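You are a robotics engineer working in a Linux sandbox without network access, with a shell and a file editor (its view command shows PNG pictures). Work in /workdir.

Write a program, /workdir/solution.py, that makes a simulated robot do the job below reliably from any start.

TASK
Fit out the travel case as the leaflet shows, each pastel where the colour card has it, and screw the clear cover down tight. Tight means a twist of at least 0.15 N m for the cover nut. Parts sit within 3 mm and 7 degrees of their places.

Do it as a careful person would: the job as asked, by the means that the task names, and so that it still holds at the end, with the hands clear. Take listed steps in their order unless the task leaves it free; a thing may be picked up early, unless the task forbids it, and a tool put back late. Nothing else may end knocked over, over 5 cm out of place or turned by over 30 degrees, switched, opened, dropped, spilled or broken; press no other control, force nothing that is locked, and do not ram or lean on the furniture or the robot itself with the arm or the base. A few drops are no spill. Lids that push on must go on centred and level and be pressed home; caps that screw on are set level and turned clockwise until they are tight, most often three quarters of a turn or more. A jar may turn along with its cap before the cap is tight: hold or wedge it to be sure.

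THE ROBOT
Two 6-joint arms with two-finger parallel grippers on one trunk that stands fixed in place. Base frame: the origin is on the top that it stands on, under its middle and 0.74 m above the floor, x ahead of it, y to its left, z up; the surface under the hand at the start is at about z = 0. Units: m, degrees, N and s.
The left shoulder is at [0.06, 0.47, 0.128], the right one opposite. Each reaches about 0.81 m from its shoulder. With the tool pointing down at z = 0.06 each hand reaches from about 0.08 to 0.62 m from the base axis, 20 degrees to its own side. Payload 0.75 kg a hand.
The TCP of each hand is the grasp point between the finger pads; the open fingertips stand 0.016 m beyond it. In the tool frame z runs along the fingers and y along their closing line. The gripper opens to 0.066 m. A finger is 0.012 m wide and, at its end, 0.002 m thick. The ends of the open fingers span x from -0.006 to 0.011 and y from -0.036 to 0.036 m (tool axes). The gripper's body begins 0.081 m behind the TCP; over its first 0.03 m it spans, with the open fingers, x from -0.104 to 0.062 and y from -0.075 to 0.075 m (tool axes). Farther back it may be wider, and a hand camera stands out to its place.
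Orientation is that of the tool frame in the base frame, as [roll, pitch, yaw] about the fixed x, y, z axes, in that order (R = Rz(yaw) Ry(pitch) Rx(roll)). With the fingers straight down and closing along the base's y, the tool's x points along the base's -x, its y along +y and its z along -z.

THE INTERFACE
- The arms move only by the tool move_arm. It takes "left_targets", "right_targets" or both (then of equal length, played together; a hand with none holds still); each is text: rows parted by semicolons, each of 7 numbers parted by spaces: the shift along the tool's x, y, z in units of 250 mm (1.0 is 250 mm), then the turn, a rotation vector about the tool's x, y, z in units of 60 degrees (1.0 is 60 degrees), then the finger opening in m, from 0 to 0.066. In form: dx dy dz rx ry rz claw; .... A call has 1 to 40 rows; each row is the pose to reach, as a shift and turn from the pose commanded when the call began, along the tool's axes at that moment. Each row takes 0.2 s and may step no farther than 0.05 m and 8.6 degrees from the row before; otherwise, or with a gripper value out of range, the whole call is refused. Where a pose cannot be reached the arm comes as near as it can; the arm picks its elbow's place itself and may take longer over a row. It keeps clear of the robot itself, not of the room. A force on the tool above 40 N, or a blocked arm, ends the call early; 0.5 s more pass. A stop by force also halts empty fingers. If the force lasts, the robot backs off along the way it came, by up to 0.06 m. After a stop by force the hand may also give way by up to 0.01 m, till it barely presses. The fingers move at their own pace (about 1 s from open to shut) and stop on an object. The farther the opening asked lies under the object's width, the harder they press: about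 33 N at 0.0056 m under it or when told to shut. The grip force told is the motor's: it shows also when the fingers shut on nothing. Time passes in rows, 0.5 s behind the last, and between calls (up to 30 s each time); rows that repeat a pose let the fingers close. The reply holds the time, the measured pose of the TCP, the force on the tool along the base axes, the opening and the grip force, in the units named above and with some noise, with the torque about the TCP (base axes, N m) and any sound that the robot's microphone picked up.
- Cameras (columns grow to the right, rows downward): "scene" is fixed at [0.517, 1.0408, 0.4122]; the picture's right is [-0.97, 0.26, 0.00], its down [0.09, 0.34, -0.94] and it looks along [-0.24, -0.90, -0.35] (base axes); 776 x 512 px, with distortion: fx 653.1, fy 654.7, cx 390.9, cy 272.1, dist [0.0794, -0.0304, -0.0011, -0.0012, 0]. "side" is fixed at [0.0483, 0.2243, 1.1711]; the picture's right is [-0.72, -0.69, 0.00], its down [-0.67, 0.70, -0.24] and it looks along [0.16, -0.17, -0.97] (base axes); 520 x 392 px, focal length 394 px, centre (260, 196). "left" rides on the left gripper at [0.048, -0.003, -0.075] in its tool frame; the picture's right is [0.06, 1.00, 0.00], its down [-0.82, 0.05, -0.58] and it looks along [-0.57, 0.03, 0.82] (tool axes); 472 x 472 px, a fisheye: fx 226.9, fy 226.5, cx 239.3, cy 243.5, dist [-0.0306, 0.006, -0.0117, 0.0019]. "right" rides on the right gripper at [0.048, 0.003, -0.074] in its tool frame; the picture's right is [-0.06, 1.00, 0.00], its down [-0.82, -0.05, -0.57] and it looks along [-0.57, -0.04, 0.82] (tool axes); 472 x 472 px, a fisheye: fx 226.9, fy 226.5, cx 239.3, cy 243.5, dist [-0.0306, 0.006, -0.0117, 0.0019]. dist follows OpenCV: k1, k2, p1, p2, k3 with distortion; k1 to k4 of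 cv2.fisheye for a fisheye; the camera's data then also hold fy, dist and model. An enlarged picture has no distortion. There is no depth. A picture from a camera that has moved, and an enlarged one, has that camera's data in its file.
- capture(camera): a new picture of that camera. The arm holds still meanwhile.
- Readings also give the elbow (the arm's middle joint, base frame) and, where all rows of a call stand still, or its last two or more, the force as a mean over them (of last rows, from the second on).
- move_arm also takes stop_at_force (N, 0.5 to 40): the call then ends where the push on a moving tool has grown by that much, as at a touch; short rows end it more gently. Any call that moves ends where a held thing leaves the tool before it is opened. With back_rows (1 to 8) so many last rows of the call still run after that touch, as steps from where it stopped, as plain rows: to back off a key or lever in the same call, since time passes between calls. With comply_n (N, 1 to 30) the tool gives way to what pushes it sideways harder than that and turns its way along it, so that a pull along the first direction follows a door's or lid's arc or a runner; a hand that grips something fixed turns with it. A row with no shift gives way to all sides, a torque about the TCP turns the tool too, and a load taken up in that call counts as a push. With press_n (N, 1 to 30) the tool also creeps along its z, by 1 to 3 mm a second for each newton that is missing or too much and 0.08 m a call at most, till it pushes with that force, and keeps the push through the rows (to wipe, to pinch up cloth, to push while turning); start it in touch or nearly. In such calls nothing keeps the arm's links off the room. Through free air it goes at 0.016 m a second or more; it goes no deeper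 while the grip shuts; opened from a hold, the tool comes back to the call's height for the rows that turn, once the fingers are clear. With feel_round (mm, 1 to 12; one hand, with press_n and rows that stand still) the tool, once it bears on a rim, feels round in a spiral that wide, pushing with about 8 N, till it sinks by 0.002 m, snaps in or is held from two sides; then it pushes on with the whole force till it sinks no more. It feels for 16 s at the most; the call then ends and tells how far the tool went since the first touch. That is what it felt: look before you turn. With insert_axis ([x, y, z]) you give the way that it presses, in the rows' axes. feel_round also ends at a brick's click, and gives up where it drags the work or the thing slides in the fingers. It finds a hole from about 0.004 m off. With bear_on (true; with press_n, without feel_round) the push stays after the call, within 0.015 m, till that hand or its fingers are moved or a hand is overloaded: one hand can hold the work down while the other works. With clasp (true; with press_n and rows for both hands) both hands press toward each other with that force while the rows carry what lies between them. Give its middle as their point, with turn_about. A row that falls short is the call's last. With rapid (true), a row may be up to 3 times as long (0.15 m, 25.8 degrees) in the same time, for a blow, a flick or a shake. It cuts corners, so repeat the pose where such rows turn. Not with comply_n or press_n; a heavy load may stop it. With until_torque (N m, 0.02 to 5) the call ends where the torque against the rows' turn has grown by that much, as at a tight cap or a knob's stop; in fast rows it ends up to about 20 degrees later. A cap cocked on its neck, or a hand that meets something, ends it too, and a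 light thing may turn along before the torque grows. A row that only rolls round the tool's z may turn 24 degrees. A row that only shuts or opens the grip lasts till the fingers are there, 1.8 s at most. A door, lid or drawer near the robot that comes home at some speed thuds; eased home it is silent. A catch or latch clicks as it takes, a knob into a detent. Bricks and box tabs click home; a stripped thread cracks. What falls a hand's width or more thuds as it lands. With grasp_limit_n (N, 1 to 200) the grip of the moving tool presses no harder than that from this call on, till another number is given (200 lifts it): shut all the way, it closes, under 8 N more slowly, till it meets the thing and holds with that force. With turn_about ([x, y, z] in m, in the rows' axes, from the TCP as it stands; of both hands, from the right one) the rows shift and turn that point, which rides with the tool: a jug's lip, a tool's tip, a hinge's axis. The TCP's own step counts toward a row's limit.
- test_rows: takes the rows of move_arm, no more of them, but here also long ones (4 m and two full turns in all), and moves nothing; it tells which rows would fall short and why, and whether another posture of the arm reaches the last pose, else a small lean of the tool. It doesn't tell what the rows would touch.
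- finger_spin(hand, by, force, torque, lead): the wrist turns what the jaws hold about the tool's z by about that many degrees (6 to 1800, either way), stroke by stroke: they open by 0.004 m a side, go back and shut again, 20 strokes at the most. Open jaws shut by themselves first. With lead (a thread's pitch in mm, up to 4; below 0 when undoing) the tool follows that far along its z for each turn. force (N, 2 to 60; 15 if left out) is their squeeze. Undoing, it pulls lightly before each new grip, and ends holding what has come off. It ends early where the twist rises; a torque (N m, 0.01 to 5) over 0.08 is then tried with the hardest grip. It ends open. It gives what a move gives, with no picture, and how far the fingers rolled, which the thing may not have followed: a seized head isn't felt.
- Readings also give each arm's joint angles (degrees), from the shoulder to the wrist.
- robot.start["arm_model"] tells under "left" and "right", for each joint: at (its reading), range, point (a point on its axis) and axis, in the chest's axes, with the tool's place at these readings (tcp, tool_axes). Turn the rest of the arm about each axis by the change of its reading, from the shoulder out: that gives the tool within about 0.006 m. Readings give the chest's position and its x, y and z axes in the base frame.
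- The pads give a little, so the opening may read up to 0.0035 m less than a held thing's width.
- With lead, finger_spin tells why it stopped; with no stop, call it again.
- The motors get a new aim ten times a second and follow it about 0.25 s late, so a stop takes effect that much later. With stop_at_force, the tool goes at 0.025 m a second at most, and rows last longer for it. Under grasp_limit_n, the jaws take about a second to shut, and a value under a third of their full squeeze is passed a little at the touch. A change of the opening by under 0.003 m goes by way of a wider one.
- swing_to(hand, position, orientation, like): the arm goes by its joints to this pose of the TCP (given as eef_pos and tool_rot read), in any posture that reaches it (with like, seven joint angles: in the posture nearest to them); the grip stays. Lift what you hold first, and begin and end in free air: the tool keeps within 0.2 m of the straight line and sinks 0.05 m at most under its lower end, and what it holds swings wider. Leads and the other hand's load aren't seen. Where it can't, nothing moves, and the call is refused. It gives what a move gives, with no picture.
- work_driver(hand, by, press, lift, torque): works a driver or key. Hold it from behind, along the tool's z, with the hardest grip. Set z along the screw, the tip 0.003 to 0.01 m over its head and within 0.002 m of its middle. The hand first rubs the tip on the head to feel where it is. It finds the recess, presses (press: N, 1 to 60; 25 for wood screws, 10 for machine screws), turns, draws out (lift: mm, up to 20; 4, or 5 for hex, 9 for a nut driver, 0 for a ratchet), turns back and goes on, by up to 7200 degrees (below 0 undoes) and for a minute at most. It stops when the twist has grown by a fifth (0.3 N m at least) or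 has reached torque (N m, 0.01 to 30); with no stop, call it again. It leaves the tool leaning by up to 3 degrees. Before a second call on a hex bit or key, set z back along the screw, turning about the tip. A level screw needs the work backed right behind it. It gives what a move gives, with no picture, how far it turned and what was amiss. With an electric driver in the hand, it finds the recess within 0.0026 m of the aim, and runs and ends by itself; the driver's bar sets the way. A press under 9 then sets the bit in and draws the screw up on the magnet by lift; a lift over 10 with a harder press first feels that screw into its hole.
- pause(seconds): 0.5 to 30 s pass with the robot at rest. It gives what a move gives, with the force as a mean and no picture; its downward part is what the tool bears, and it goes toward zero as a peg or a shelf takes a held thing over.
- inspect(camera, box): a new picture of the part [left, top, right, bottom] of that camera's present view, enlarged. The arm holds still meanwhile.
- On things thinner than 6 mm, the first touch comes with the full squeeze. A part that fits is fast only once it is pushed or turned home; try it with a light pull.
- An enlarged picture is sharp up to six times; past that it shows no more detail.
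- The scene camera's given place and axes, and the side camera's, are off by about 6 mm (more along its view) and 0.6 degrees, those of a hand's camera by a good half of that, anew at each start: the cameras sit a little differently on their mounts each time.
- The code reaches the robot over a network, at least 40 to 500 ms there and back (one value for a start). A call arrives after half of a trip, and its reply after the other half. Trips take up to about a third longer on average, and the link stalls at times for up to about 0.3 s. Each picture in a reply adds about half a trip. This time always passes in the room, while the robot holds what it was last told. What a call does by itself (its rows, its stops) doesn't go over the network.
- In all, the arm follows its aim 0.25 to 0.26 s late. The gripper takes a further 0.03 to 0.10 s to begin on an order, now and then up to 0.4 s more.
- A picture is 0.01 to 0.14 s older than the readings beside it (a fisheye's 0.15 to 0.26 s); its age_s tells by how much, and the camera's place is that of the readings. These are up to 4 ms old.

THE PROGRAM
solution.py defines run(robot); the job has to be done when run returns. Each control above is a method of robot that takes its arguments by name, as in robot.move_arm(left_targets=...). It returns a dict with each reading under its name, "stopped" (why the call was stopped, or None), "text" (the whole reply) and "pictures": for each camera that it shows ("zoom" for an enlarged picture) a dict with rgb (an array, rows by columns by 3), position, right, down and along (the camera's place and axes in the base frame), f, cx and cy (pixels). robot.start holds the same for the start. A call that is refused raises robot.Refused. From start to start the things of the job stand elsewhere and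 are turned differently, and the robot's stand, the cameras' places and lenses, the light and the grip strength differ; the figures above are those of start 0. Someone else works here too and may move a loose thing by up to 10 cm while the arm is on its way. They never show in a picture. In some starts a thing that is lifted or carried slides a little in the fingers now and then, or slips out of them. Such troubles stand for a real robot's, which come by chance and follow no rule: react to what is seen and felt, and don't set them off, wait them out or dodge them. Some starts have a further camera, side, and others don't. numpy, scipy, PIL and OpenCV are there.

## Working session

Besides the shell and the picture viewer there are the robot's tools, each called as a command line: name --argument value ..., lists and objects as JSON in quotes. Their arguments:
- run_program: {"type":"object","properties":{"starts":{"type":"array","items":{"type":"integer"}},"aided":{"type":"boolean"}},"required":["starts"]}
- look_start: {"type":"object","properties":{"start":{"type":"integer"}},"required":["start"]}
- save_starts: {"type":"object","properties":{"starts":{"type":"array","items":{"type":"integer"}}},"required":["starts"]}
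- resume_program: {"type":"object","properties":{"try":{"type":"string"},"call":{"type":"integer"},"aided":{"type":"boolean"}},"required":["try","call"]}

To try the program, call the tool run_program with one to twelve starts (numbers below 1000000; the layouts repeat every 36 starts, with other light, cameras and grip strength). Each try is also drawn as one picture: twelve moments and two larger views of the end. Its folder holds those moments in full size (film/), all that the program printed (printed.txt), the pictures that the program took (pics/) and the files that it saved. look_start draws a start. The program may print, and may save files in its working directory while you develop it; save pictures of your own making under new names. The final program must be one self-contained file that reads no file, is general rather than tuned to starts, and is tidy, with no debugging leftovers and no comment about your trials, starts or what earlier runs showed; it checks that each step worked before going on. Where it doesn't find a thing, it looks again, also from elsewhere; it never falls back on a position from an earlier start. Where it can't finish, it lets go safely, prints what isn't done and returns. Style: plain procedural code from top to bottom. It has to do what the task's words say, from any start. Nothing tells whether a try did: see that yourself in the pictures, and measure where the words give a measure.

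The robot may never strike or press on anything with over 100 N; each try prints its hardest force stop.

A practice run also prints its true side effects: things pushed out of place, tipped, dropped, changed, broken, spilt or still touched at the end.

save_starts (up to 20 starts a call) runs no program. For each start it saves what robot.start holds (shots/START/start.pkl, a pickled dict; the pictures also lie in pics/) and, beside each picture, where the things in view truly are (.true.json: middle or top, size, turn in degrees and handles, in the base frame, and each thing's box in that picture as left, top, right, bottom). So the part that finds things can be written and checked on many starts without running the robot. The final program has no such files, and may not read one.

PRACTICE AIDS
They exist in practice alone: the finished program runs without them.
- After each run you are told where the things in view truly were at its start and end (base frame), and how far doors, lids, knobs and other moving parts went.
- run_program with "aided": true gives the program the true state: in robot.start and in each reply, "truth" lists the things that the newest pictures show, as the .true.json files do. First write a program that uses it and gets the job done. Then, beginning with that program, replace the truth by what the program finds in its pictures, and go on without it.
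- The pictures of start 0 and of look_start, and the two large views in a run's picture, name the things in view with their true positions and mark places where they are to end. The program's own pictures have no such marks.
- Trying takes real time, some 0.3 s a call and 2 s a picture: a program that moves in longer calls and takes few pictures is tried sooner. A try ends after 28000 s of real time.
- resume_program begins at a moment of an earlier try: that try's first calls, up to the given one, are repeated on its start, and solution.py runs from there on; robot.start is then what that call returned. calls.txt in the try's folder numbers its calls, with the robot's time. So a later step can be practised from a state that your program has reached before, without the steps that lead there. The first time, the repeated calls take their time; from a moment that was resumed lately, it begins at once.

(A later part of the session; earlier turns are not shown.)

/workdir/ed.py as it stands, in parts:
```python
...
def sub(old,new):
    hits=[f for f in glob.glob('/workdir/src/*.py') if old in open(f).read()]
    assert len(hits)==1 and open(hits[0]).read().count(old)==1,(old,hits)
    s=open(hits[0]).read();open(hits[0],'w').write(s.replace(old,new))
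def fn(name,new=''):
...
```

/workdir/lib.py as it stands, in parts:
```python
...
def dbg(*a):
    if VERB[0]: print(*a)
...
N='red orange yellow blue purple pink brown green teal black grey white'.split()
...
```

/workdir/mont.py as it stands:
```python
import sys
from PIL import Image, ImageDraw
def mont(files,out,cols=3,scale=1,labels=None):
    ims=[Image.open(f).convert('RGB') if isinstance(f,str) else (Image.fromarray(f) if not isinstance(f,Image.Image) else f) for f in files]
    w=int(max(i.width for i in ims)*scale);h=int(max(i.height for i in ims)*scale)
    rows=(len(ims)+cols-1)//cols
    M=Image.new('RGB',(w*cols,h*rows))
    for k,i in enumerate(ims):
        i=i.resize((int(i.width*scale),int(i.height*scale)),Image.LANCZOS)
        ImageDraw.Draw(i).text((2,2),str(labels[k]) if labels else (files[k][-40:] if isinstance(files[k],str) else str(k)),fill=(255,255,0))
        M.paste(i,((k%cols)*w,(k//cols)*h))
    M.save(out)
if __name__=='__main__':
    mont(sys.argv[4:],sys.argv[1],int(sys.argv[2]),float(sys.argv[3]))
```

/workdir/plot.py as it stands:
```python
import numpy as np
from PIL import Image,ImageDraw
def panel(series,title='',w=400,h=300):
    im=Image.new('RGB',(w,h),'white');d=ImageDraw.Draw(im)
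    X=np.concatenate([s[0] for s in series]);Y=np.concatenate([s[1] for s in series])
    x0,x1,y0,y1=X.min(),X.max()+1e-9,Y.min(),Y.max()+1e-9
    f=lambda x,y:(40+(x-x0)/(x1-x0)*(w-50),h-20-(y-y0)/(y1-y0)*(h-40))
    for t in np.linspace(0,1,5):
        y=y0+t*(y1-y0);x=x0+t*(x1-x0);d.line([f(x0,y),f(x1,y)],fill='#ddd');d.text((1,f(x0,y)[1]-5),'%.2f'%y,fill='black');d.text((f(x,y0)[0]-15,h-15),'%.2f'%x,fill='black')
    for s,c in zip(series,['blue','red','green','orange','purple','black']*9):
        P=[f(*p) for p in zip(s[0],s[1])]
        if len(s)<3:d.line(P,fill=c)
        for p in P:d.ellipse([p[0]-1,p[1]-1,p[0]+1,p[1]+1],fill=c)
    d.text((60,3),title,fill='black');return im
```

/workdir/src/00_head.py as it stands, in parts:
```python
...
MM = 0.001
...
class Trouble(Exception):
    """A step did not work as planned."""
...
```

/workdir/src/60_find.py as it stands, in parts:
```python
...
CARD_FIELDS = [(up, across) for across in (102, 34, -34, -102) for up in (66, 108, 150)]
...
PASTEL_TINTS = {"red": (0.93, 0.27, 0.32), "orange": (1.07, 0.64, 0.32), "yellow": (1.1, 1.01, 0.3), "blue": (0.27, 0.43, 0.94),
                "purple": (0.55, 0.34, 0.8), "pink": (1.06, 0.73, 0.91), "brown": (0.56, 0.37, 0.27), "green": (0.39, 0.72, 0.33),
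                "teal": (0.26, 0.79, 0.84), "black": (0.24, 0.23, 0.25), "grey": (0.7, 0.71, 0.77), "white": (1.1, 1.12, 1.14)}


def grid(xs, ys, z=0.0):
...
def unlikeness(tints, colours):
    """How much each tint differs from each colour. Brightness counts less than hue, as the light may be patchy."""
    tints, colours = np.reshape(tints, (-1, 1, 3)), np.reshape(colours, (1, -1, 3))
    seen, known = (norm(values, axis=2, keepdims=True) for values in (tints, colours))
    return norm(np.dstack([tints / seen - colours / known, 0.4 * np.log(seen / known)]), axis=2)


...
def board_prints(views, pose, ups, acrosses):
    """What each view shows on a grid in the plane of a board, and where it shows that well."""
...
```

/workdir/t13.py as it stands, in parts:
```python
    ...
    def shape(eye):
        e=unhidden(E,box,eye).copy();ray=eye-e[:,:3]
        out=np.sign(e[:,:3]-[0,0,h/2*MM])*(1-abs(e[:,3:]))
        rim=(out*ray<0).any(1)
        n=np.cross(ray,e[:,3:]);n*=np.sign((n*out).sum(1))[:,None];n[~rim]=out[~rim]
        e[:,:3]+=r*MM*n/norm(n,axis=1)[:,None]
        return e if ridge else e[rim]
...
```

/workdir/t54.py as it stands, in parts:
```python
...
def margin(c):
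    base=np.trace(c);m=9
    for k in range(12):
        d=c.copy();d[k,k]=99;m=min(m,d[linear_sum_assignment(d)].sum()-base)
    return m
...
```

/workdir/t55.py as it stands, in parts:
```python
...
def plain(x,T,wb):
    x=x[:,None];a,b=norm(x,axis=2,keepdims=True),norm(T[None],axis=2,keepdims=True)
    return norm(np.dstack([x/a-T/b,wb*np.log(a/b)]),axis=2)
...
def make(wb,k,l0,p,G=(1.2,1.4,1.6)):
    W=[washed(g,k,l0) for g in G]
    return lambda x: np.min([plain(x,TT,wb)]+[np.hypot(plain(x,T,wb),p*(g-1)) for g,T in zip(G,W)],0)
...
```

```bash
cd /workdir && cat t53.py t54.py t55.py; cat build.sh sum.sh ed.py lib.py
```

```text
from lib import *
D={**pickle.load(open('cards0.pkl','rb')),**pickle.load(open('cards1.pkl','rb'))}
D={int(k.split('start')[1]):v for k,v in sorted(D.items())};out={}
for s,(I,S,P) in D.items():
    S=np.unpackbits(S,axis=2)[:,:,:I.shape[2]];C=[]
    for up,a in CARD_FIELDS:
        r=up+np.array([-11,-10,10,11]);c=slice(152+a-22,152+a+23)
        C.append([(np.median(im[r,c][m[r,c]>0],0),np.percentile(im[9:33,c][m[9:33,c]>0],80,axis=0)) for im,m in zip(I,S) if m[r,c].mean()>.3 and m[9:33,c].mean()>.2])
    out[s]=C,P
pickle.dump(out,open('cardc.pkl','wb'))
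from lib import *
D=pickle.load(open('cardc.pkl','rb'));TT=np.array(list(PASTEL_TINTS.values()))
X={s:np.array([np.median([a/b for a,b in f],0) for f in C]) for s,(C,P) in D.items() if all(C)}
def margin(c):
    base=np.trace(c);m=9
    for k in range(12):
        d=c.copy();d[k,k]=99;m=min(m,d[linear_sum_assignment(d)].sum()-base)
    return m
if __name__=='__main__':
  print(len(X));print(np.c_[np.median(list(X.values()),0),X[27373],TT])
  def ranked(x): return np.take_along_axis(np.sort(TT,0),x.argsort(0).argsort(0),0)
  def power(x): return x**(np.log(TT/1.12).mean(0)/np.log(x).mean(0))*1.12
  for name,f in (('cur',lambda x:unlikeness(x,TT)**2),('rank',lambda x:unlikeness(ranked(x),TT)**2),('power',lambda x:unlikeness(power(x),TT)**2),('both',lambda x:unlikeness((ranked(x)+x)/2,TT)**2)):
    M={s:margin(f(x)) for s,x in X.items()};print(name,[(s,round(float(M[s]),3)) for s in sorted(M,key=M.get)[:6]],np.median(list(M.values())),np.sort([np.diag(f(x)).max()**.5 for x in X.values()])[-4:])
from t54 import *
Y={s:np.array([P[k][0] for k in range(12)]) for s,(C,P) in D.items() if len(P)==12}
def plain(x,T,wb):
    x=x[:,None];a,b=norm(x,axis=2,keepdims=True),norm(T[None],axis=2,keepdims=True)
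    return norm(np.dstack([x/a-T/b,wb*np.log(a/b)]),axis=2)
def washed(g,k,l0):
    c=TT*g;w=np.clip(k*(c@[.3,.6,.1]-l0),0,.8)[:,None];return c/np.maximum(c.max(1,keepdims=True),1)*(1-w)+w
def make(wb,k,l0,p,G=(1.2,1.4,1.6)):
    W=[washed(g,k,l0) for g in G]
    return lambda x: np.min([plain(x,TT,wb)]+[np.hypot(plain(x,T,wb),p*(g-1)) for g,T in zip(G,W)],0)
def rep(name,f,pw=2):
    for Z in (X,Y):
        M={s:margin(f(x)**pw) for s,x in Z.items()};print(name,[(s,round(float(M[s]),3)) for s in sorted(M,key=M.get)[:5]],round(np.median(list(M.values())),3),np.sort([np.diag(f(x)).max() for x in Z.values()])[-3:])
if __name__=='__main__':
    for s in (61,84,19,20911): print(s,X[s][[1,2,5,6,10,11]].ravel())
    rep('cur',lambda x:plain(x,TT,.4))
    for a in ((.4,1,.6,.1),(.4,1,.6,0),(.3,1,.6,.1),(.4,.8,.5,.1),(.4,1.2,.7,.1),(.4,1,.6,.2)): rep(a,make(*a))
#!/bin/bash
# build.sh dev [exp.py] | final
cd /workdir
join(){ for f in "$@"; do cat $f; echo; echo; done; }
if [ "$1" = final ]; then join src/*.py | grep -v '#D$' | python3 -c "import sys;print(sys.stdin.read().rstrip())" > solution.py
else (join src/*.py $2; cat dev.py) > solution.py; fi
python3 -c "import ast;ast.parse(open('/workdir/solution.py').read())" && wc -l solution.py
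#!/bin/bash
for d in /workdir/runs/$1_start*/; do echo "== $(basename $d) $(tail -1 $d/dbg.txt) lineups $(grep -c 'line up' $d/dbg.txt) $(cut -c1-90 $d/printed.txt)"; grep "TROUBLE\|DROPPED\|Error\|REFUSED" $d/dbg.txt | tr -s ' ' | cut -c1-110 | head -${2:-6}; done
import re,glob
def sub(old,new):
    hits=[f for f in glob.glob('/workdir/src/*.py') if old in open(f).read()]
    assert len(hits)==1 and open(hits[0]).read().count(old)==1,(old,hits)
    s=open(hits[0]).read();open(hits[0],'w').write(s.replace(old,new))
def fn(name,new=''):
    "replace (or delete) a top-level function"
    for f in glob.glob('/workdir/src/*.py'):
        s=open(f).read();m=re.search(r'^def %s\(.*?(?=^\S|\Z)'%name,s.replace('def %s('%name,'def %s('%name),re.S|re.M)
        if m:
            tail='\n\n\n' if m.end()<len(s) else '\n'
            out=s[:m.start()]+(new.strip('\n')+tail if new else '')+s[m.end():]
            open(f,'w').write(out.rstrip('\n')+'\n');return
    raise KeyError(name)
import pickle,sys,glob,time,os
sys.path.insert(0,'/workdir')
for _f in sorted(glob.glob('/workdir/src/*.py')): exec(compile(open(_f).read(),_f,'exec'))
from plot import panel
from mont import mont
np.set_printoptions(precision=2,suppress=True,linewidth=200)
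U=np.array([1e3]*3+[180/np.pi]*3)
def overlay(view,items,z=2,crop=None):
    im=cv2.resize(view['rgb'],None,fx=z,fy=z,interpolation=cv2.INTER_CUBIC)
    fr=cv2.resize(view['free'],None,fx=z,fy=z)>0.5
    im[fr^ndimage.binary_erosion(fr)]=(255,0,255)
    for (pts),c in zip(items,[(0,255,0),(255,0,0),(0,255,255),(255,255,0)]*20):
        for u in (project(view,pts)+.5)*z:
            if 0<=u[0]<im.shape[1] and 0<=u[1]<im.shape[0]: im[int(u[1]),int(u[0])]=c
    if crop is not None:
        c=(project(view,np.array([crop[0]]))[0]+.5)*z;return cv2.getRectSubPix(im,(crop[1],crop[1]),(float(int(c[0]))+.5,float(int(c[1]))+.5))
    return im
def shp(view,shape,pose): return apply(pose,shape(eye_in(view,pose))[:,:3])
def rd(r,h):
    T=shift(*r[h+'_eef_pos']);T[:3,:3]=Rotation.from_euler('xyz',r[h+'_tool_rot'],degrees=True).as_matrix();return T
def dbg(*a):
    if VERB[0]: print(*a)
VERB=[0];DBG=[]
def dbg_fit(name,views,shape,fit,expected):
    DBG.append((views[-1],fit,shape));dbg('fit',name,fit['count'],round(fit['share'],2),untwist(inv(expected)@fit['pose'])*U)
def loadfits(d):
    F,K=pickle.load(open(d+'/fits.pkl','rb'))
    return [(n,{**v,'free':cv2.distanceTransform(np.unpackbits(fr)[:v['rgb'][...,0].size].reshape(v['rgb'].shape[:2]),cv2.DIST_L2,3),'image':cv2.GaussianBlur(np.float32(v['rgb']),(0,0),.6)},P,T,*X) for n,v,fr,P,T,*X in F],K
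def ray(v,u):
    x,y=(u[0]-v['cx'])/v['f'],(u[1]-v['cy'])/v.get('fy',v['f'])
    if v.get('model')=='fisheye': x,y=cv2.fisheye.undistortPoints(np.array([[[x,y]]],float),np.eye(3),np.array(v['dist'],float))[0,0]
    d=v['camera'][:3,:3]@[x,y,1];return v['camera'][:3,3],d/norm(d)
def tri(obs):
    R=[ray(v,u) for v,u in obs];A=[np.eye(3)-np.outer(d,d) for o,d in R];P=np.linalg.solve(sum(A),sum(a@o for a,(o,d) in zip(A,R)));return P,[round(norm(a@(P-o))*1e3,2) for a,(o,d) in zip(A,R)]
def onz(v,u,z):
    o,d=ray(v,u);return o+d*(z-o[2])/d[2]
def fat(w,v):
    a=w['arms'][v['hand']=='right'];a['reading'],a['width']=v['reading'],v['opening'];return new_view(a,v,v['aim'])
def loadworld(s):
    d=sorted(glob.glob('/workdir/runs/01[56]_start%d'%s))[0];_,K=pickle.load(open(d+'/fits.pkl','rb'));w=K['world']
    return w,[fat(w,v) for v in K['views']],[(t,fat(w,v)) for t,v in K['close']]
SS=(0,1,3,4,5,15,17,18,24,27,31,34)
N='red orange yellow blue purple pink brown green teal black grey white'.split()
_lw=loadworld
def loadworld(s):
    w,V,C=_lw(s);w.update(pickle.load(open('/workdir/WW.pkl','rb'))[s]);return w,V,C
def plain(v):
    rgb=v['rgb'];rows,columns=np.indices(rgb.shape[:2]);field=np.pad(np.ones_like(rows)[1:-1,1:-1],1)>0
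    if v.get('model')=='fisheye': field&=(np.hypot(columns-v['cx'],rows-v['cy'])<1.04*v['f'])&(rows<.87*len(rgb))
    return masked({**v,'free':field,'image':cv2.GaussianBlur(np.float32(rgb),(0,0),.6)},[apply(v['tool'],b) for b in finger_bodies(v['opening'])])
def stretch(im):
    im=np.float32(im);g=im.mean(2);m=g>.5*np.percentile(g,80);lo,hi=np.percentile(g[m],[1,99]);return np.uint8(np.clip((im-im[m].mean(0)+g[m].mean()-lo)/(hi-lo+8)*220+20,0,255))
class Refused(Exception): pass
class Lazy:
    def __init__(s,F): s.F=F
    def __len__(s): return len(s.F)
    def __getitem__(s,i):
        n,v,fr,P,T,*X=s.F[i]
        return (n,{**v,'free':cv2.distanceTransform(np.unpackbits(fr)[:v['rgb'][...,0].size].reshape(v['rgb'].shape[:2]),cv2.DIST_L2,3),'image':cv2.GaussianBlur(np.float32(v['rgb']),(0,0),.6)},P,T,*X)
def loadfits(d):
    F,K=pickle.load(open(d+'/fits.pkl','rb'));return Lazy(F),K
```

```bash
cd /workdir && cat > t56.py <<'E'
from lib import *
D={**pickle.load(open('cards0.pkl','rb')),**pickle.load(open('cards1.pkl','rb'))}
D={int(k.split('start')[1]):v for k,v in sorted(D.items())}
rows=[]
for s in (27373,20911,61,0):
    I,S,P=D[s];S=np.unpackbits(S,axis=2)[:,:,:I.shape[2]]
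    r=[(im*m[...,None])[::-1,::-1] for im,m in zip(I,S)][:4]
    while len(r)<4: r.append(r[0]*0)
    rows.append(np.hstack(r));print(s,len(I))
cv2.imwrite('o.png',np.uint8(np.vstack(rows))[...,::-1])
E
python3 t56.py; grep -n "read_card" -B6 -A12 src/75_survey.py
```

```text
27373 13
20911 10
61 11
30-            world["case"] = seen
31-    if "case" not in world:
32-        raise Trouble("the case is not in sight")
33-    calibrate(world)
34-    views = [posed(view) for view in views]
35-    world["boards"] = find_boards(views)
36:    world["colours"] = read_card(views, world["boards"][0][0])
37-    world["rack"] = find_rack(world, views)
38-    world["tray"] = find_tray(world, views)
39-    world["loose"] = [{"kind": "divider", "pose": world["rack"] @ shift(0, y, RACK_FLOOR)} for y in ROW_X]
40-    for arm in world["arms"]:
41-        for x, y, z, yaw, lean in ((-0.06, 0.06, 0.12, 0, 0), (0, 0.05, 0.11, -90, 15), (0, 0.13, 0.1, -170, 0)):
42-            travel(world, arm, within_reach(arm, world["case"] @ down(x, y * arm["side"], z, yaw * arm["side"] * DEG, lean * DEG)))
43-            sight_case(world, look(arm), world["case"], spread(3, 0.7), (6,))
44-    calibrate(world)
45-    return [posed(view) for view in views]
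46-
47-
48-def misses(world, thing):Traceback (most recent call last):
  File "/workdir/t56.py", line 6, in <module>
    I,S,P=D[s];S=np.unpackbits(S,axis=2)[:,:,:I.shape[2]]
          ~^^^
KeyError: 0
```

View /workdir/o.png

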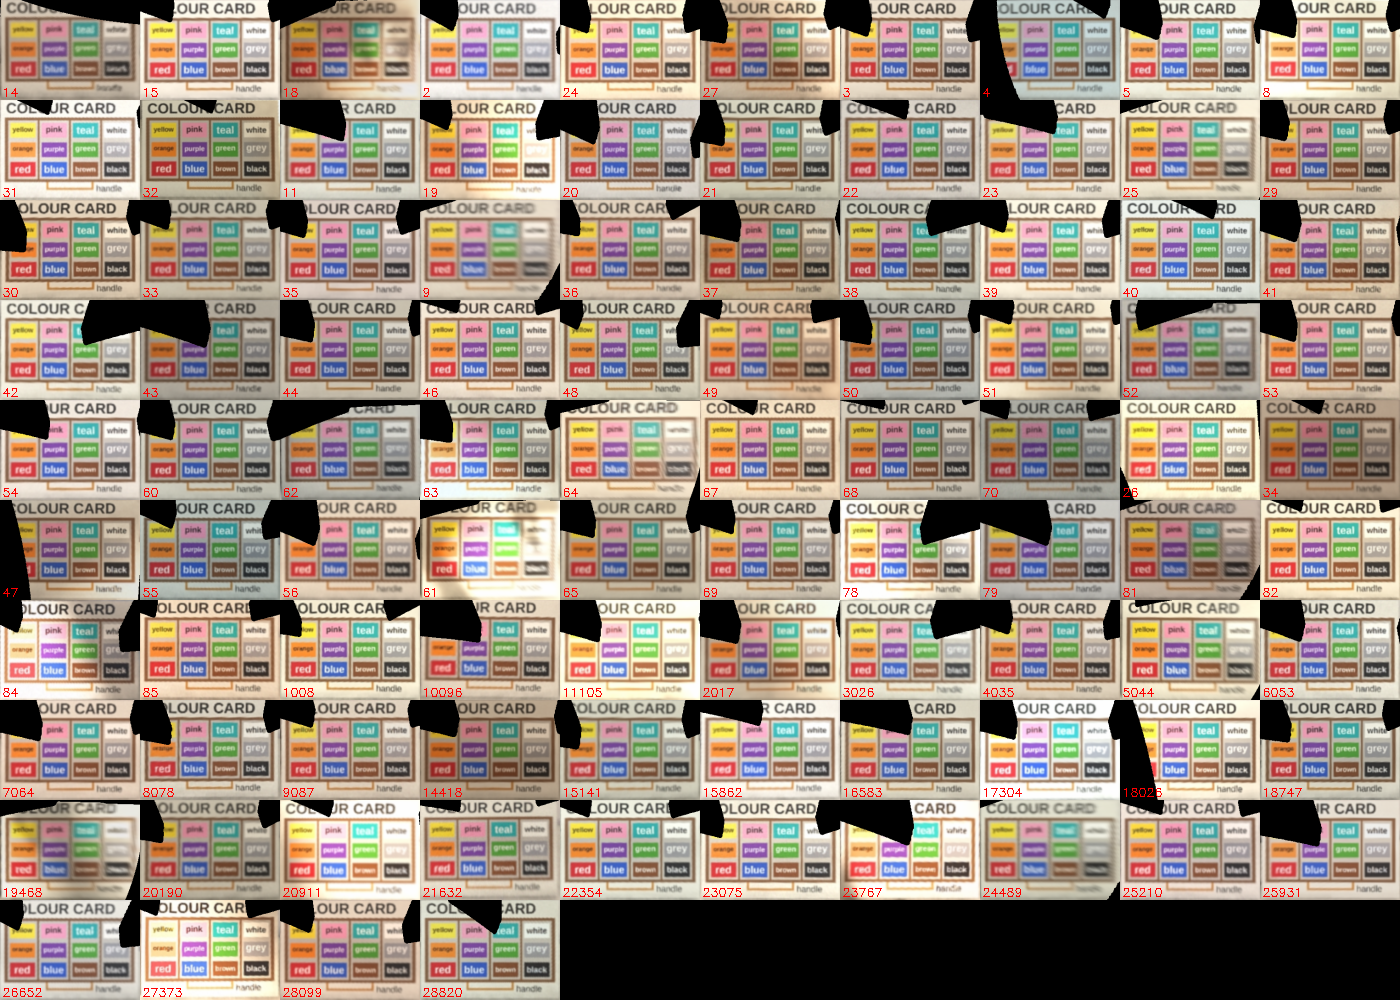

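```bash
cd /workdir && cat > t56.py <<'E'
from lib import *
D={**pickle.load(open('cards0.pkl','rb')),**pickle.load(open('cards1.pkl','rb'))}
D={int(k.split('start')[1]):v for k,v in sorted(D.items())}
rows=[]
for s in (27373,20911,61,84):
    I,S,P=D[s];S=np.unpackbits(S,axis=2)[:,:,:I.shape[2]]
    o=np.argsort(-S.reshape(len(S),-1).mean(1))
    r=[(I[k]*S[k][...,None])[::-1,::-1] for k in o][:5]
    rows.append(np.hstack(r));print(s,len(I))
cv2.imwrite('o.png',np.uint8(np.vstack(rows))[...,::-1])
E
python3 t56.py; sed -n 1,46p src/75_survey.py
```

```text
27373 13
20911 10
61 11
84 9
# ---------------------------------------------------------------- looking the table over

LOOKOUTS = ((0.49, 0.40, 0.25, 0, 10), (0.45, 0.17, 0.28, 0, 30), (0.43, 0.12, 0.22, 0, 0), (0.26, 0.06, 0.2, -60, 0),
            (0.09, 0.13, 0.2, -80, 0), (0.14, 0.22, 0.2, -70, -15), (0.28, 0.26, 0.2, -20, -10), (0.33, 0.45, 0.23, 0, -10))
LOOKOUT_CHANGES = ((0, 0, 0, 0, 0), (0, 0.04, 0, 15, 0), (0, 0.04, 0.01, -15, -5), (0, 0.07, 0.02, 0, 0))


def look_around(world, change):
    """Views of the whole table from high above, by one hand after the other."""
    views = []
    for arm in world["arms"]:
        park(arm)
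    for arm in world["arms"]:
        arm["opening"] = OPEN
        for x, y, z, yaw, lean in np.add(LOOKOUTS, change):
            follow(arm, way_through(arm, [tool_of(arm), down(x, y * arm["side"], z, yaw * arm["side"] * DEG, lean * DEG)]))
            views.append(look(arm))
    return views


def survey(world, views):
    """Find the fixtures and calibrate the arms. Gives the views with their cameras placed anew."""
    world.pop("rack", None)
    for arm in world["arms"]:
        calibrate_mount(arm, [view for view in views if view["arm"] is arm])
    for view in map(posed, views):
        score, pose = rough_case(view)
        seen = sight_case(world, view, pose, spread(10, 2), (16, 6)) if score > 0.45 else None
        if seen is not None:
            world["case"] = seen
    if "case" not in world:
        raise Trouble("the case is not in sight")
    calibrate(world)
    views = [posed(view) for view in views]
    world["boards"] = find_boards(views)
    world["colours"] = read_card(views, world["boards"][0][0])
    world["rack"] = find_rack(world, views)
    world["tray"] = find_tray(world, views)
    world["loose"] = [{"kind": "divider", "pose": world["rack"] @ shift(0, y, RACK_FLOOR)} for y in ROW_X]
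    for arm in world["arms"]:
        for x, y, z, yaw, lean in ((-0.06, 0.06, 0.12, 0, 0), (0, 0.05, 0.11, -90, 15), (0, 0.13, 0.1, -170, 0)):
            travel(world, arm, within_reach(arm, world["case"] @ down(x, y * arm["side"], z, yaw * arm["side"] * DEG, lean * DEG)))
            sight_case(world, look(arm), world["case"], spread(3, 0.7), (6,))
    calibrate(world)
    return [posed(view) for view in views]
```

View /workdir/o.png

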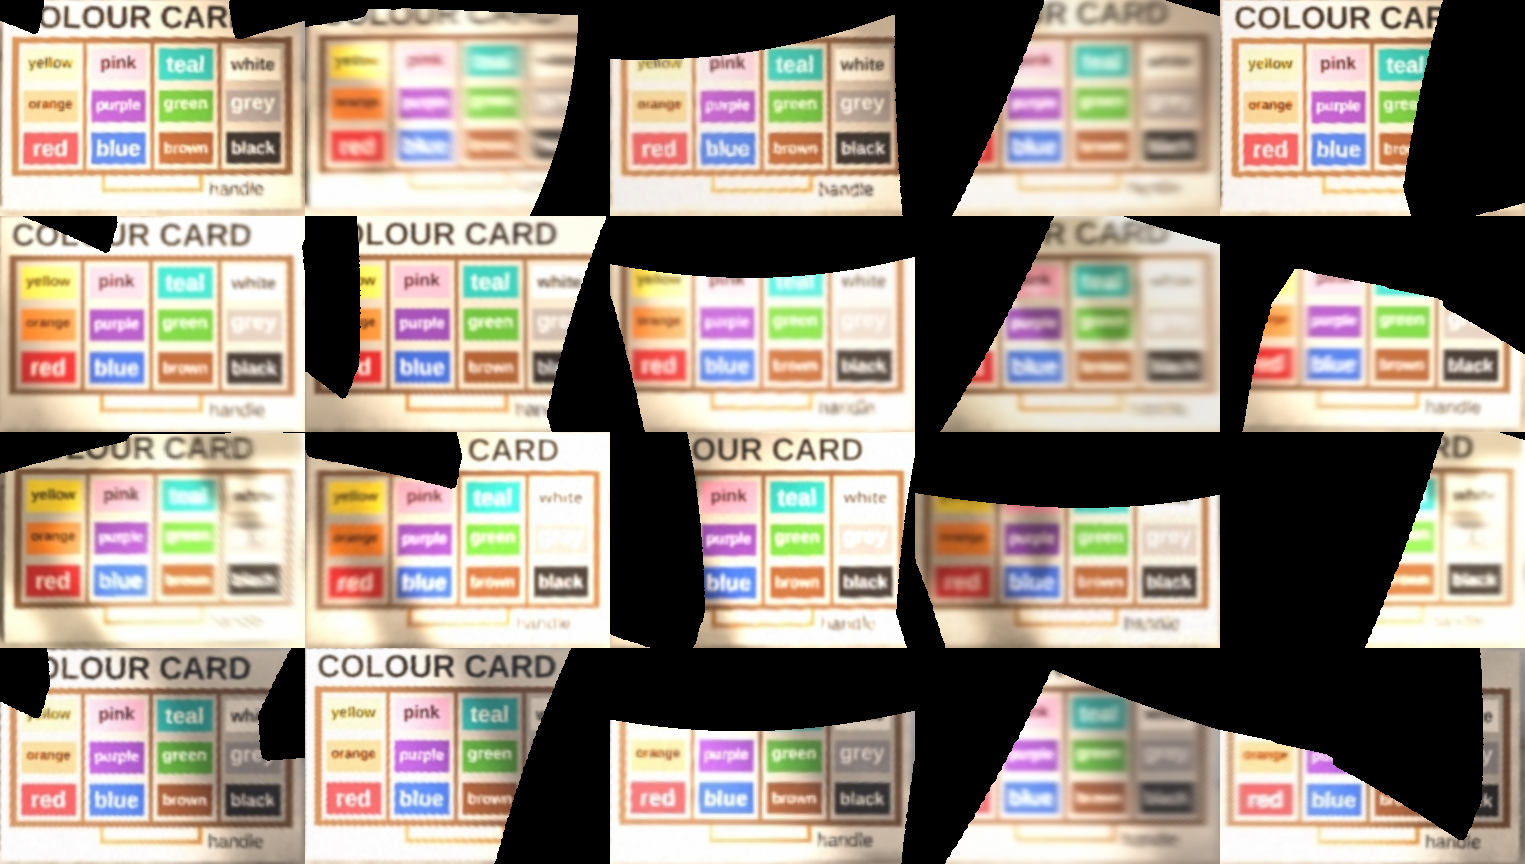

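```bash
cd /workdir && cat > t57.py <<'E'
from t55 import *
if not os.path.exists('cardi.pkl'):
    E={**pickle.load(open('cards0.pkl','rb')),**pickle.load(open('cards1.pkl','rb'))}
    E={int(k.split('start')[1]):v for k,v in sorted(E.items())};out={}
    for s,(I,S,P) in E.items():
        S=np.unpackbits(S,axis=2)[:,:,:I.shape[2]];C=[]
        for up,a in CARD_FIELDS:
            r=up+np.array([-11,-10,10,11]);c=slice(152+a-22,152+a+23);q=up+np.array([-4,-2,0,2])
            C.append([(np.median(im[r,c][m[r,c]>0],0),np.percentile(im[9:33,c][m[9:33,c]>0],80,axis=0),im[q,c][m[q,c]>0].mean(0)) for im,m in zip(I,S) if m[r,c].mean()>.3 and m[9:33,c].mean()>.2 and m[q,c].mean()>.3])
        out[s]=C
    pickle.dump(out,open('cardi.pkl','wb'))
E={s:C for s,C in pickle.load(open('cardi.pkl','rb')).items() if all(C)}
INK={s:np.array([np.median([np.log(m.sum()/a.sum()) for a,b,m in f]) for f in C]) for s,C in E.items()}
SG=np.where(TT[:,0]>1,-1,1)
if __name__=='__main__':
  A=np.array(list(INK.values()))*100;print(len(A));print(np.percentile(A,[0,3,50,97,100],axis=0))
  for pn,pick in (('median',lambda z:np.median(z,0)),('p25',lambda z:np.percentile(z,25,axis=0)),('mean',lambda z:np.mean(z,0)),('min',lambda z:z[z.sum(1).argmin()])):
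    XX={s:np.array([pick(np.array([a/b for a,b,m in f])) for f in C]) for s,C in E.items()}
    for w in (0,.1,.2):
      for fnm,f in (('plain',lambda x:plain(x,TT,.4)),('wash',make(.4,1,.6,.1))):
        M={s:margin(f(x)**2+(w*(np.tanh(INK[s]/.04)[:,None]-SG))**2) for s,x in XX.items()};print(pn,w,fnm,[(s,round(float(M[s]),3)) for s in sorted(M,key=M.get)[:5]],round(np.median(list(M.values())),3),np.sort([np.diag(f(x)).max() for x in XX.values()])[-2:])
E
python3 t57.py
```

```text
94
[[ 22.86 -30.59 -36.06  23.4   18.26 -33.57  32.43  23.78  15.99  45.95   5.22 -46.1 ]
 [ 32.38 -26.17 -33.92  30.04  27.94 -31.75  38.69  28.25  22.63  71.6    8.82 -44.23]
 [ 38.53 -21.75 -29.03  42.    37.13 -27.2   53.26  36.84  31.51  90.67  18.56 -36.83]
 [ 43.05 -16.34 -22.04  47.39  41.34 -21.39  58.53  44.15  35.96 104.52  22.49 -22.21]
 [ 44.6  -14.02 -20.75  48.89  42.33 -19.3   60.4   47.01  36.93 109.36  23.53 -17.9 ]]
median 0 plain [(27373, -0.028), (20911, 0.006), (61, 0.007), (19, 0.01), (84, 0.01)] 0.054 [0.34 0.35]
median 0 wash [(19, -0.001), (20911, -0.001), (61, -0.0), (27373, 0.001), (18, 0.002)] 0.019 [0.15 0.17]
median 0.1 plain [(27373, 0.001), (84, 0.01), (20911, 0.015), (23767, 0.026), (61, 0.035)] 0.06 [0.34 0.35]
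median 0.1 wash [(27373, 0.001), (20911, 0.005), (84, 0.007), (23767, 0.01), (3026, 0.014)] 0.031 [0.15 0.17]
median 0.2 plain [(27373, 0.001), (84, 0.01), (20911, 0.015), (23767, 0.026), (61, 0.035)] 0.06 [0.34 0.35]
median 0.2 wash [(27373, 0.001), (20911, 0.005), (84, 0.007), (23767, 0.01), (3026, 0.014)] 0.031 [0.15 0.17]
p25 0 plain [(27373, 0.002), (84, 0.011), (19, 0.013), (61, 0.014), (42, 0.017)] 0.057 [0.27 0.29]
p25 0 wash [(19, 0.001), (27373, 0.001), (84, 0.001), (20911, 0.001), (61, 0.002)] 0.02 [0.17 0.18]
p25 0.1 plain [(27373, 0.002), (84, 0.011), (23767, 0.024), (42, 0.031), (20911, 0.033)] 0.06 [0.27 0.29]
p25 0.1 wash [(27373, 0.001), (84, 0.001), (23767, 0.009), (20911, 0.014), (61, 0.017)] 0.031 [0.17 0.18]
p25 0.2 plain [(27373, 0.002), (84, 0.011), (23767, 0.024), (42, 0.031), (20911, 0.033)] 0.06 [0.27 0.29]
p25 0.2 wash [(27373, 0.001), (84, 0.001), (23767, 0.009), (20911, 0.014), (61, 0.017)] 0.031 [0.17 0.18]
mean 0 plain [(27373, -0.001), (61, 0.01), (19, 0.011), (20911, 0.011), (84, 0.016)] 0.053 [0.26 0.29]
mean 0 wash [(27373, 0.0), (19, 0.0), (61, 0.001), (20911, 0.001), (23767, 0.003)] 0.017 [0.16 0.18]
mean 0.1 plain [(27373, -0.001), (84, 0.016), (20911, 0.024), (23767, 0.025), (3026, 0.031)] 0.06 [0.26 0.29]
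mean 0.1 wash [(27373, 0.0), (84, 0.008), (20911, 0.009), (23767, 0.009), (3026, 0.011)] 0.031 [0.16 0.18]
mean 0.2 plain [(27373, -0.001), (84, 0.016), (20911, 0.024), (23767, 0.025), (3026, 0.031)] 0.06 [0.26 0.29]
mean 0.2 wash [(27373, 0.0), (84, 0.008), (20911, 0.009), (23767, 0.009), (3026, 0.011)] 0.031 [0.16 0.18]
min 0 plain [(3, -0.488), (49, -0.257), (42, -0.187), (54, -0.094), (27373, 0.003)] 0.055 [0.76 0.79]
min 0 wash [(3, -0.447), (49, -0.266), (42, -0.145), (54, -0.067), (27373, 0.002)] 0.021 [0.76 0.79]
min 0.1 plain [(3, -0.408), (49, -0.257), (42, -0.107), (54, -0.025), (27373, 0.003)] 0.059 [0.76 0.79]
min 0.1 wash [(3, -0.367), (49, -0.266), (42, -0.065), (54, -0.003), (27373, 0.002)] 0.031 [0.76 0.79]
min 0.2 plain [(49, -0.257), (3, -0.251), (42, -0.05), (54, -0.025), (27373, 0.003)] 0.059 [0.76 0.79]
min 0.2 wash [(3, -0.266), (49, -0.266), (42, -0.012), (54, -0.003), (27373, 0.002)] 0.031 [0.76 0.79]
```

```bash
cd /workdir && cat > t58.py <<'E'
from t57 import *
def hue(c,fl):
    d=c/c.mean(1,keepdims=True)-1;return d/np.hypot(norm(d,axis=1,keepdims=True),fl)
def worst(c):
    base=np.trace(c);m=(9,)
    for k in range(12):
        d=c.copy();d[k,k]=99;a=linear_sum_assignment(d);m=min(m,(round(float(d[a].sum()-base),3),'/'.join(N[j][:3] for j in np.nonzero(a[1]!=a[0])[0])))
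    return m
for pn,pick in (('median',lambda z:np.median(z,0)),('p35',lambda z:np.percentile(z,35,axis=0))):
    XX={s:np.array([pick(np.array([a/b for a,b,m in f])) for f in C]) for s,C in E.items()}
    for w,fl in ((.3,.05),(.3,.1),(.5,.05),(.5,.1),(.5,.15),(.8,.1),(.8,.05)):
        M={s:worst(plain(x,TT,.4)**2+(w*norm(hue(x,fl)[:,None]-hue(TT,fl),axis=2))**2+(.2*(np.tanh(INK[s]/.04)[:,None]-SG))**2) for s,x in XX.items()};print(pn,w,fl,[(s,*M[s]) for s in sorted(M,key=M.get)[:5]],np.median([m[0] for m in M.values()]))
E
python3 t58.py
```

```text
median 0.3 0.05 [(84, 0.031, 'ora/yel'), (27373, 0.039, 'ora/yel/whi'), (8, 0.099, 'ora/yel'), (23767, 0.099, 'ora/yel'), (63, 0.1, 'ora/yel')] 0.131
median 0.3 0.1 [(84, 0.027, 'ora/yel'), (27373, 0.03, 'pin/whi'), (8, 0.098, 'ora/yel'), (23767, 0.098, 'ora/yel'), (63, 0.099, 'ora/yel')] 0.13
median 0.5 0.05 [(27373, 0.058, 'ora/yel/whi'), (84, 0.069, 'ora/yel'), (2017, 0.094, 'pur/gre'), (85, 0.135, 'pur/gre'), (23767, 0.137, 'gre/whi')] 0.207
median 0.5 0.1 [(84, 0.056, 'ora/yel'), (27373, 0.076, 'ora/yel'), (61, 0.155, 'red/bro'), (63, 0.166, 'ora/yel'), (8, 0.17, 'ora/yel')] 0.206
median 0.5 0.15 [(84, 0.045, 'ora/yel'), (27373, 0.055, 'pin/whi'), (61, 0.153, 'red/bro'), (63, 0.163, 'ora/yel'), (8, 0.166, 'ora/yel')] 0.20350000000000001
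median 0.8 0.1 [(11105, -0.009, 'gre/whi'), (2017, 0.01, 'gre/whi'), (20911, 0.015, 'gre/whi'), (19, 0.025, 'gre/whi'), (27373, 0.03, 'pin/gre')] 0.357
median 0.8 0.05 [(23767, -0.187, 'gre/whi'), (20911, -0.139, 'gre/whi'), (11105, -0.124, 'gre/whi'), (2017, -0.032, 'gre/whi'), (19, -0.027, 'gre/whi')] 0.364
p35 0.3 0.05 [(84, 0.024, 'ora/yel'), (27373, 0.042, 'ora/yel'), (8, 0.097, 'ora/yel'), (63, 0.106, 'ora/yel'), (19468, 0.11, 'ora/yel')] 0.1305
p35 0.3 0.1 [(84, 0.024, 'ora/yel'), (27373, 0.036, 'pin/whi'), (8, 0.096, 'ora/yel'), (63, 0.105, 'ora/yel'), (23767, 0.109, 'ora/yel')] 0.1305
p35 0.5 0.05 [(84, 0.049, 'ora/yel'), (27373, 0.077, 'ora/yel/whi'), (2017, 0.122, 'pur/gre'), (85, 0.147, 'pur/gre'), (23767, 0.166, 'pin/gre')] 0.2045
p35 0.5 0.1 [(84, 0.047, 'ora/yel'), (27373, 0.076, 'ora/yel'), (8, 0.165, 'ora/yel'), (61, 0.171, 'red/bro'), (63, 0.175, 'ora/yel')] 0.2045
p35 0.5 0.15 [(84, 0.044, 'ora/yel'), (27373, 0.066, 'ora/yel'), (8, 0.162, 'ora/yel'), (61, 0.17, 'red/bro'), (63, 0.172, 'ora/yel')] 0.2025
p35 0.8 0.1 [(20911, 0.029, 'gre/whi'), (2017, 0.046, 'gre/whi'), (84, 0.102, 'ora/yel'), (11105, 0.107, 'gre/whi'), (27373, 0.116, 'pin/gre')] 0.362
p35 0.8 0.05 [(23767, -0.097, 'pin/gre'), (20911, -0.081, 'gre/whi'), (19, -0.013, 'pur/pin/gre'), (2017, -0.001, 'gre/whi'), (11105, 0.067, 'gre/whi')] 0.368
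```

```bash
cd /workdir && cp -r src old/src_run041 && python3 - <<'E'
from ed import *
fn('read_card','''
def read_field(views, card, up, across):
    """A field's colour as a share of that of the paper, and its lettering, from -1 for dark to 1 for light."""
    acrosses = np.linspace(across - 22, across + 22, 30) * MM
    strips = (up + np.array([-11, -10, 10, 11]), up + np.array([-4, -2, 0, 2]), np.linspace(9, 32, 8))
    readings = []
    for view in views:
        prints = [board_prints([view], card, ups * MM, acrosses) for ups in strips]
        if all(seen.mean() > 0.25 for _, seen in prints):
            field, word, paper = (image[seen > 0] for image, seen in prints)
            colour = np.median(field, 0)
            readings.append([*colour / np.percentile(paper, 80, axis=0), np.tanh(25 * np.log(word.mean() / colour.mean()))])
    if not readings:
        raise Trouble("the colour card can't be read")
    return np.median(readings, 0)


def hues(colours):
    """The direction in which each colour departs from grey. Glare pales a colour, but hardly turns this."""
    excess = colours / colours.mean(1, keepdims=True) - 1
    return excess / np.hypot(norm(excess, axis=1, keepdims=True), 0.1)


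def read_card(views, card):
    """The pastel's tint that each field of the card stands for."""
    readings = np.array([read_field(views, card, *field) for field in CARD_FIELDS])
    colours, lettering, tints = readings[:, :3], readings[:, 3:], np.array([*PASTEL_TINTS.values()])
    unlike = norm([unlikeness(colours, tints), 0.5 * norm(hues(colours)[:, None] - hues(tints), axis=2),
                   0.3 * (lettering - [-1 if name in DARK_LETTERED else 1 for name in PASTEL_TINTS])], axis=0)
    fields, chosen = linear_sum_assignment(unlike ** 2)
    dbg("CARD", unlike[fields, chosen], chosen)  #D
    if unlike[fields, chosen].max() > 0.65:
        raise Trouble("the card's colours are unclear")
    return tints[chosen]
''')
sub('''"white": (1.1, 1.12, 1.14)}
''','''"white": (1.1, 1.12, 1.14)}
DARK_LETTERED = ("orange", "yellow", "pink", "white")
''')
E
cat > t59.py <<'E'
from lib import *
import lib
E={**pickle.load(open('cards0.pkl','rb')),**pickle.load(open('cards1.pkl','rb'))}
E={int(k.split('start')[1]):v for k,v in sorted(E.items())}
def bp(views,card,ups,acs):
    r=np.round(ups*1e3).astype(int)[:,None];c=np.round(acs*1e3).astype(int)[None]+152
    return np.float32([v[0][r,c] for v in views]),np.float32([v[1][r,c] for v in views])
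lib.board_prints=bp;R={}
for s,(I,S,P) in E.items():
    S=np.unpackbits(S,axis=2)[:,:,:I.shape[2]]
    lib.dbg=lambda n,u,c:R.__setitem__(s,(round(float(u.max()),2),N[u.argmax()],bool((c==np.arange(12)).all())))
    try: read_card(list(zip(I,S)),None)
    except Trouble as t: print(s,t)
print(sum(r[2] for r in R.values()),len(R),sorted([(v,k) for k,v in R.items()])[-8:])
E
python3 t59.py; grep -n 'colours' src/7*.py src/[89]*.py
```

```text
18 the card's colours are unclear
19 the card's colours are unclear
61 the card's colours are unclear
94 94 [((0.5, 'grey', True), 2017), ((0.57, 'grey', True), 47), ((0.59, 'black', True), 23767), ((0.61, 'grey', True), 27373), ((0.63, 'grey', True), 20911), ((0.65, 'grey', True), 61), ((0.69, 'grey', True), 19), ((0.71, 'grey', True), 18)]
src/75_survey.py:36:    world["colours"] = read_card(views, world["boards"][0][0])
src/75_survey.py:54:    """Pair the pastels among the things with the open pockets by their colours. Those seen clearly count most."""
src/75_survey.py:56:    unlike = unlikeness([pastel["colour"] for pastel in pastels], [world["colours"][pocket["field"]] for pocket in pockets])
```

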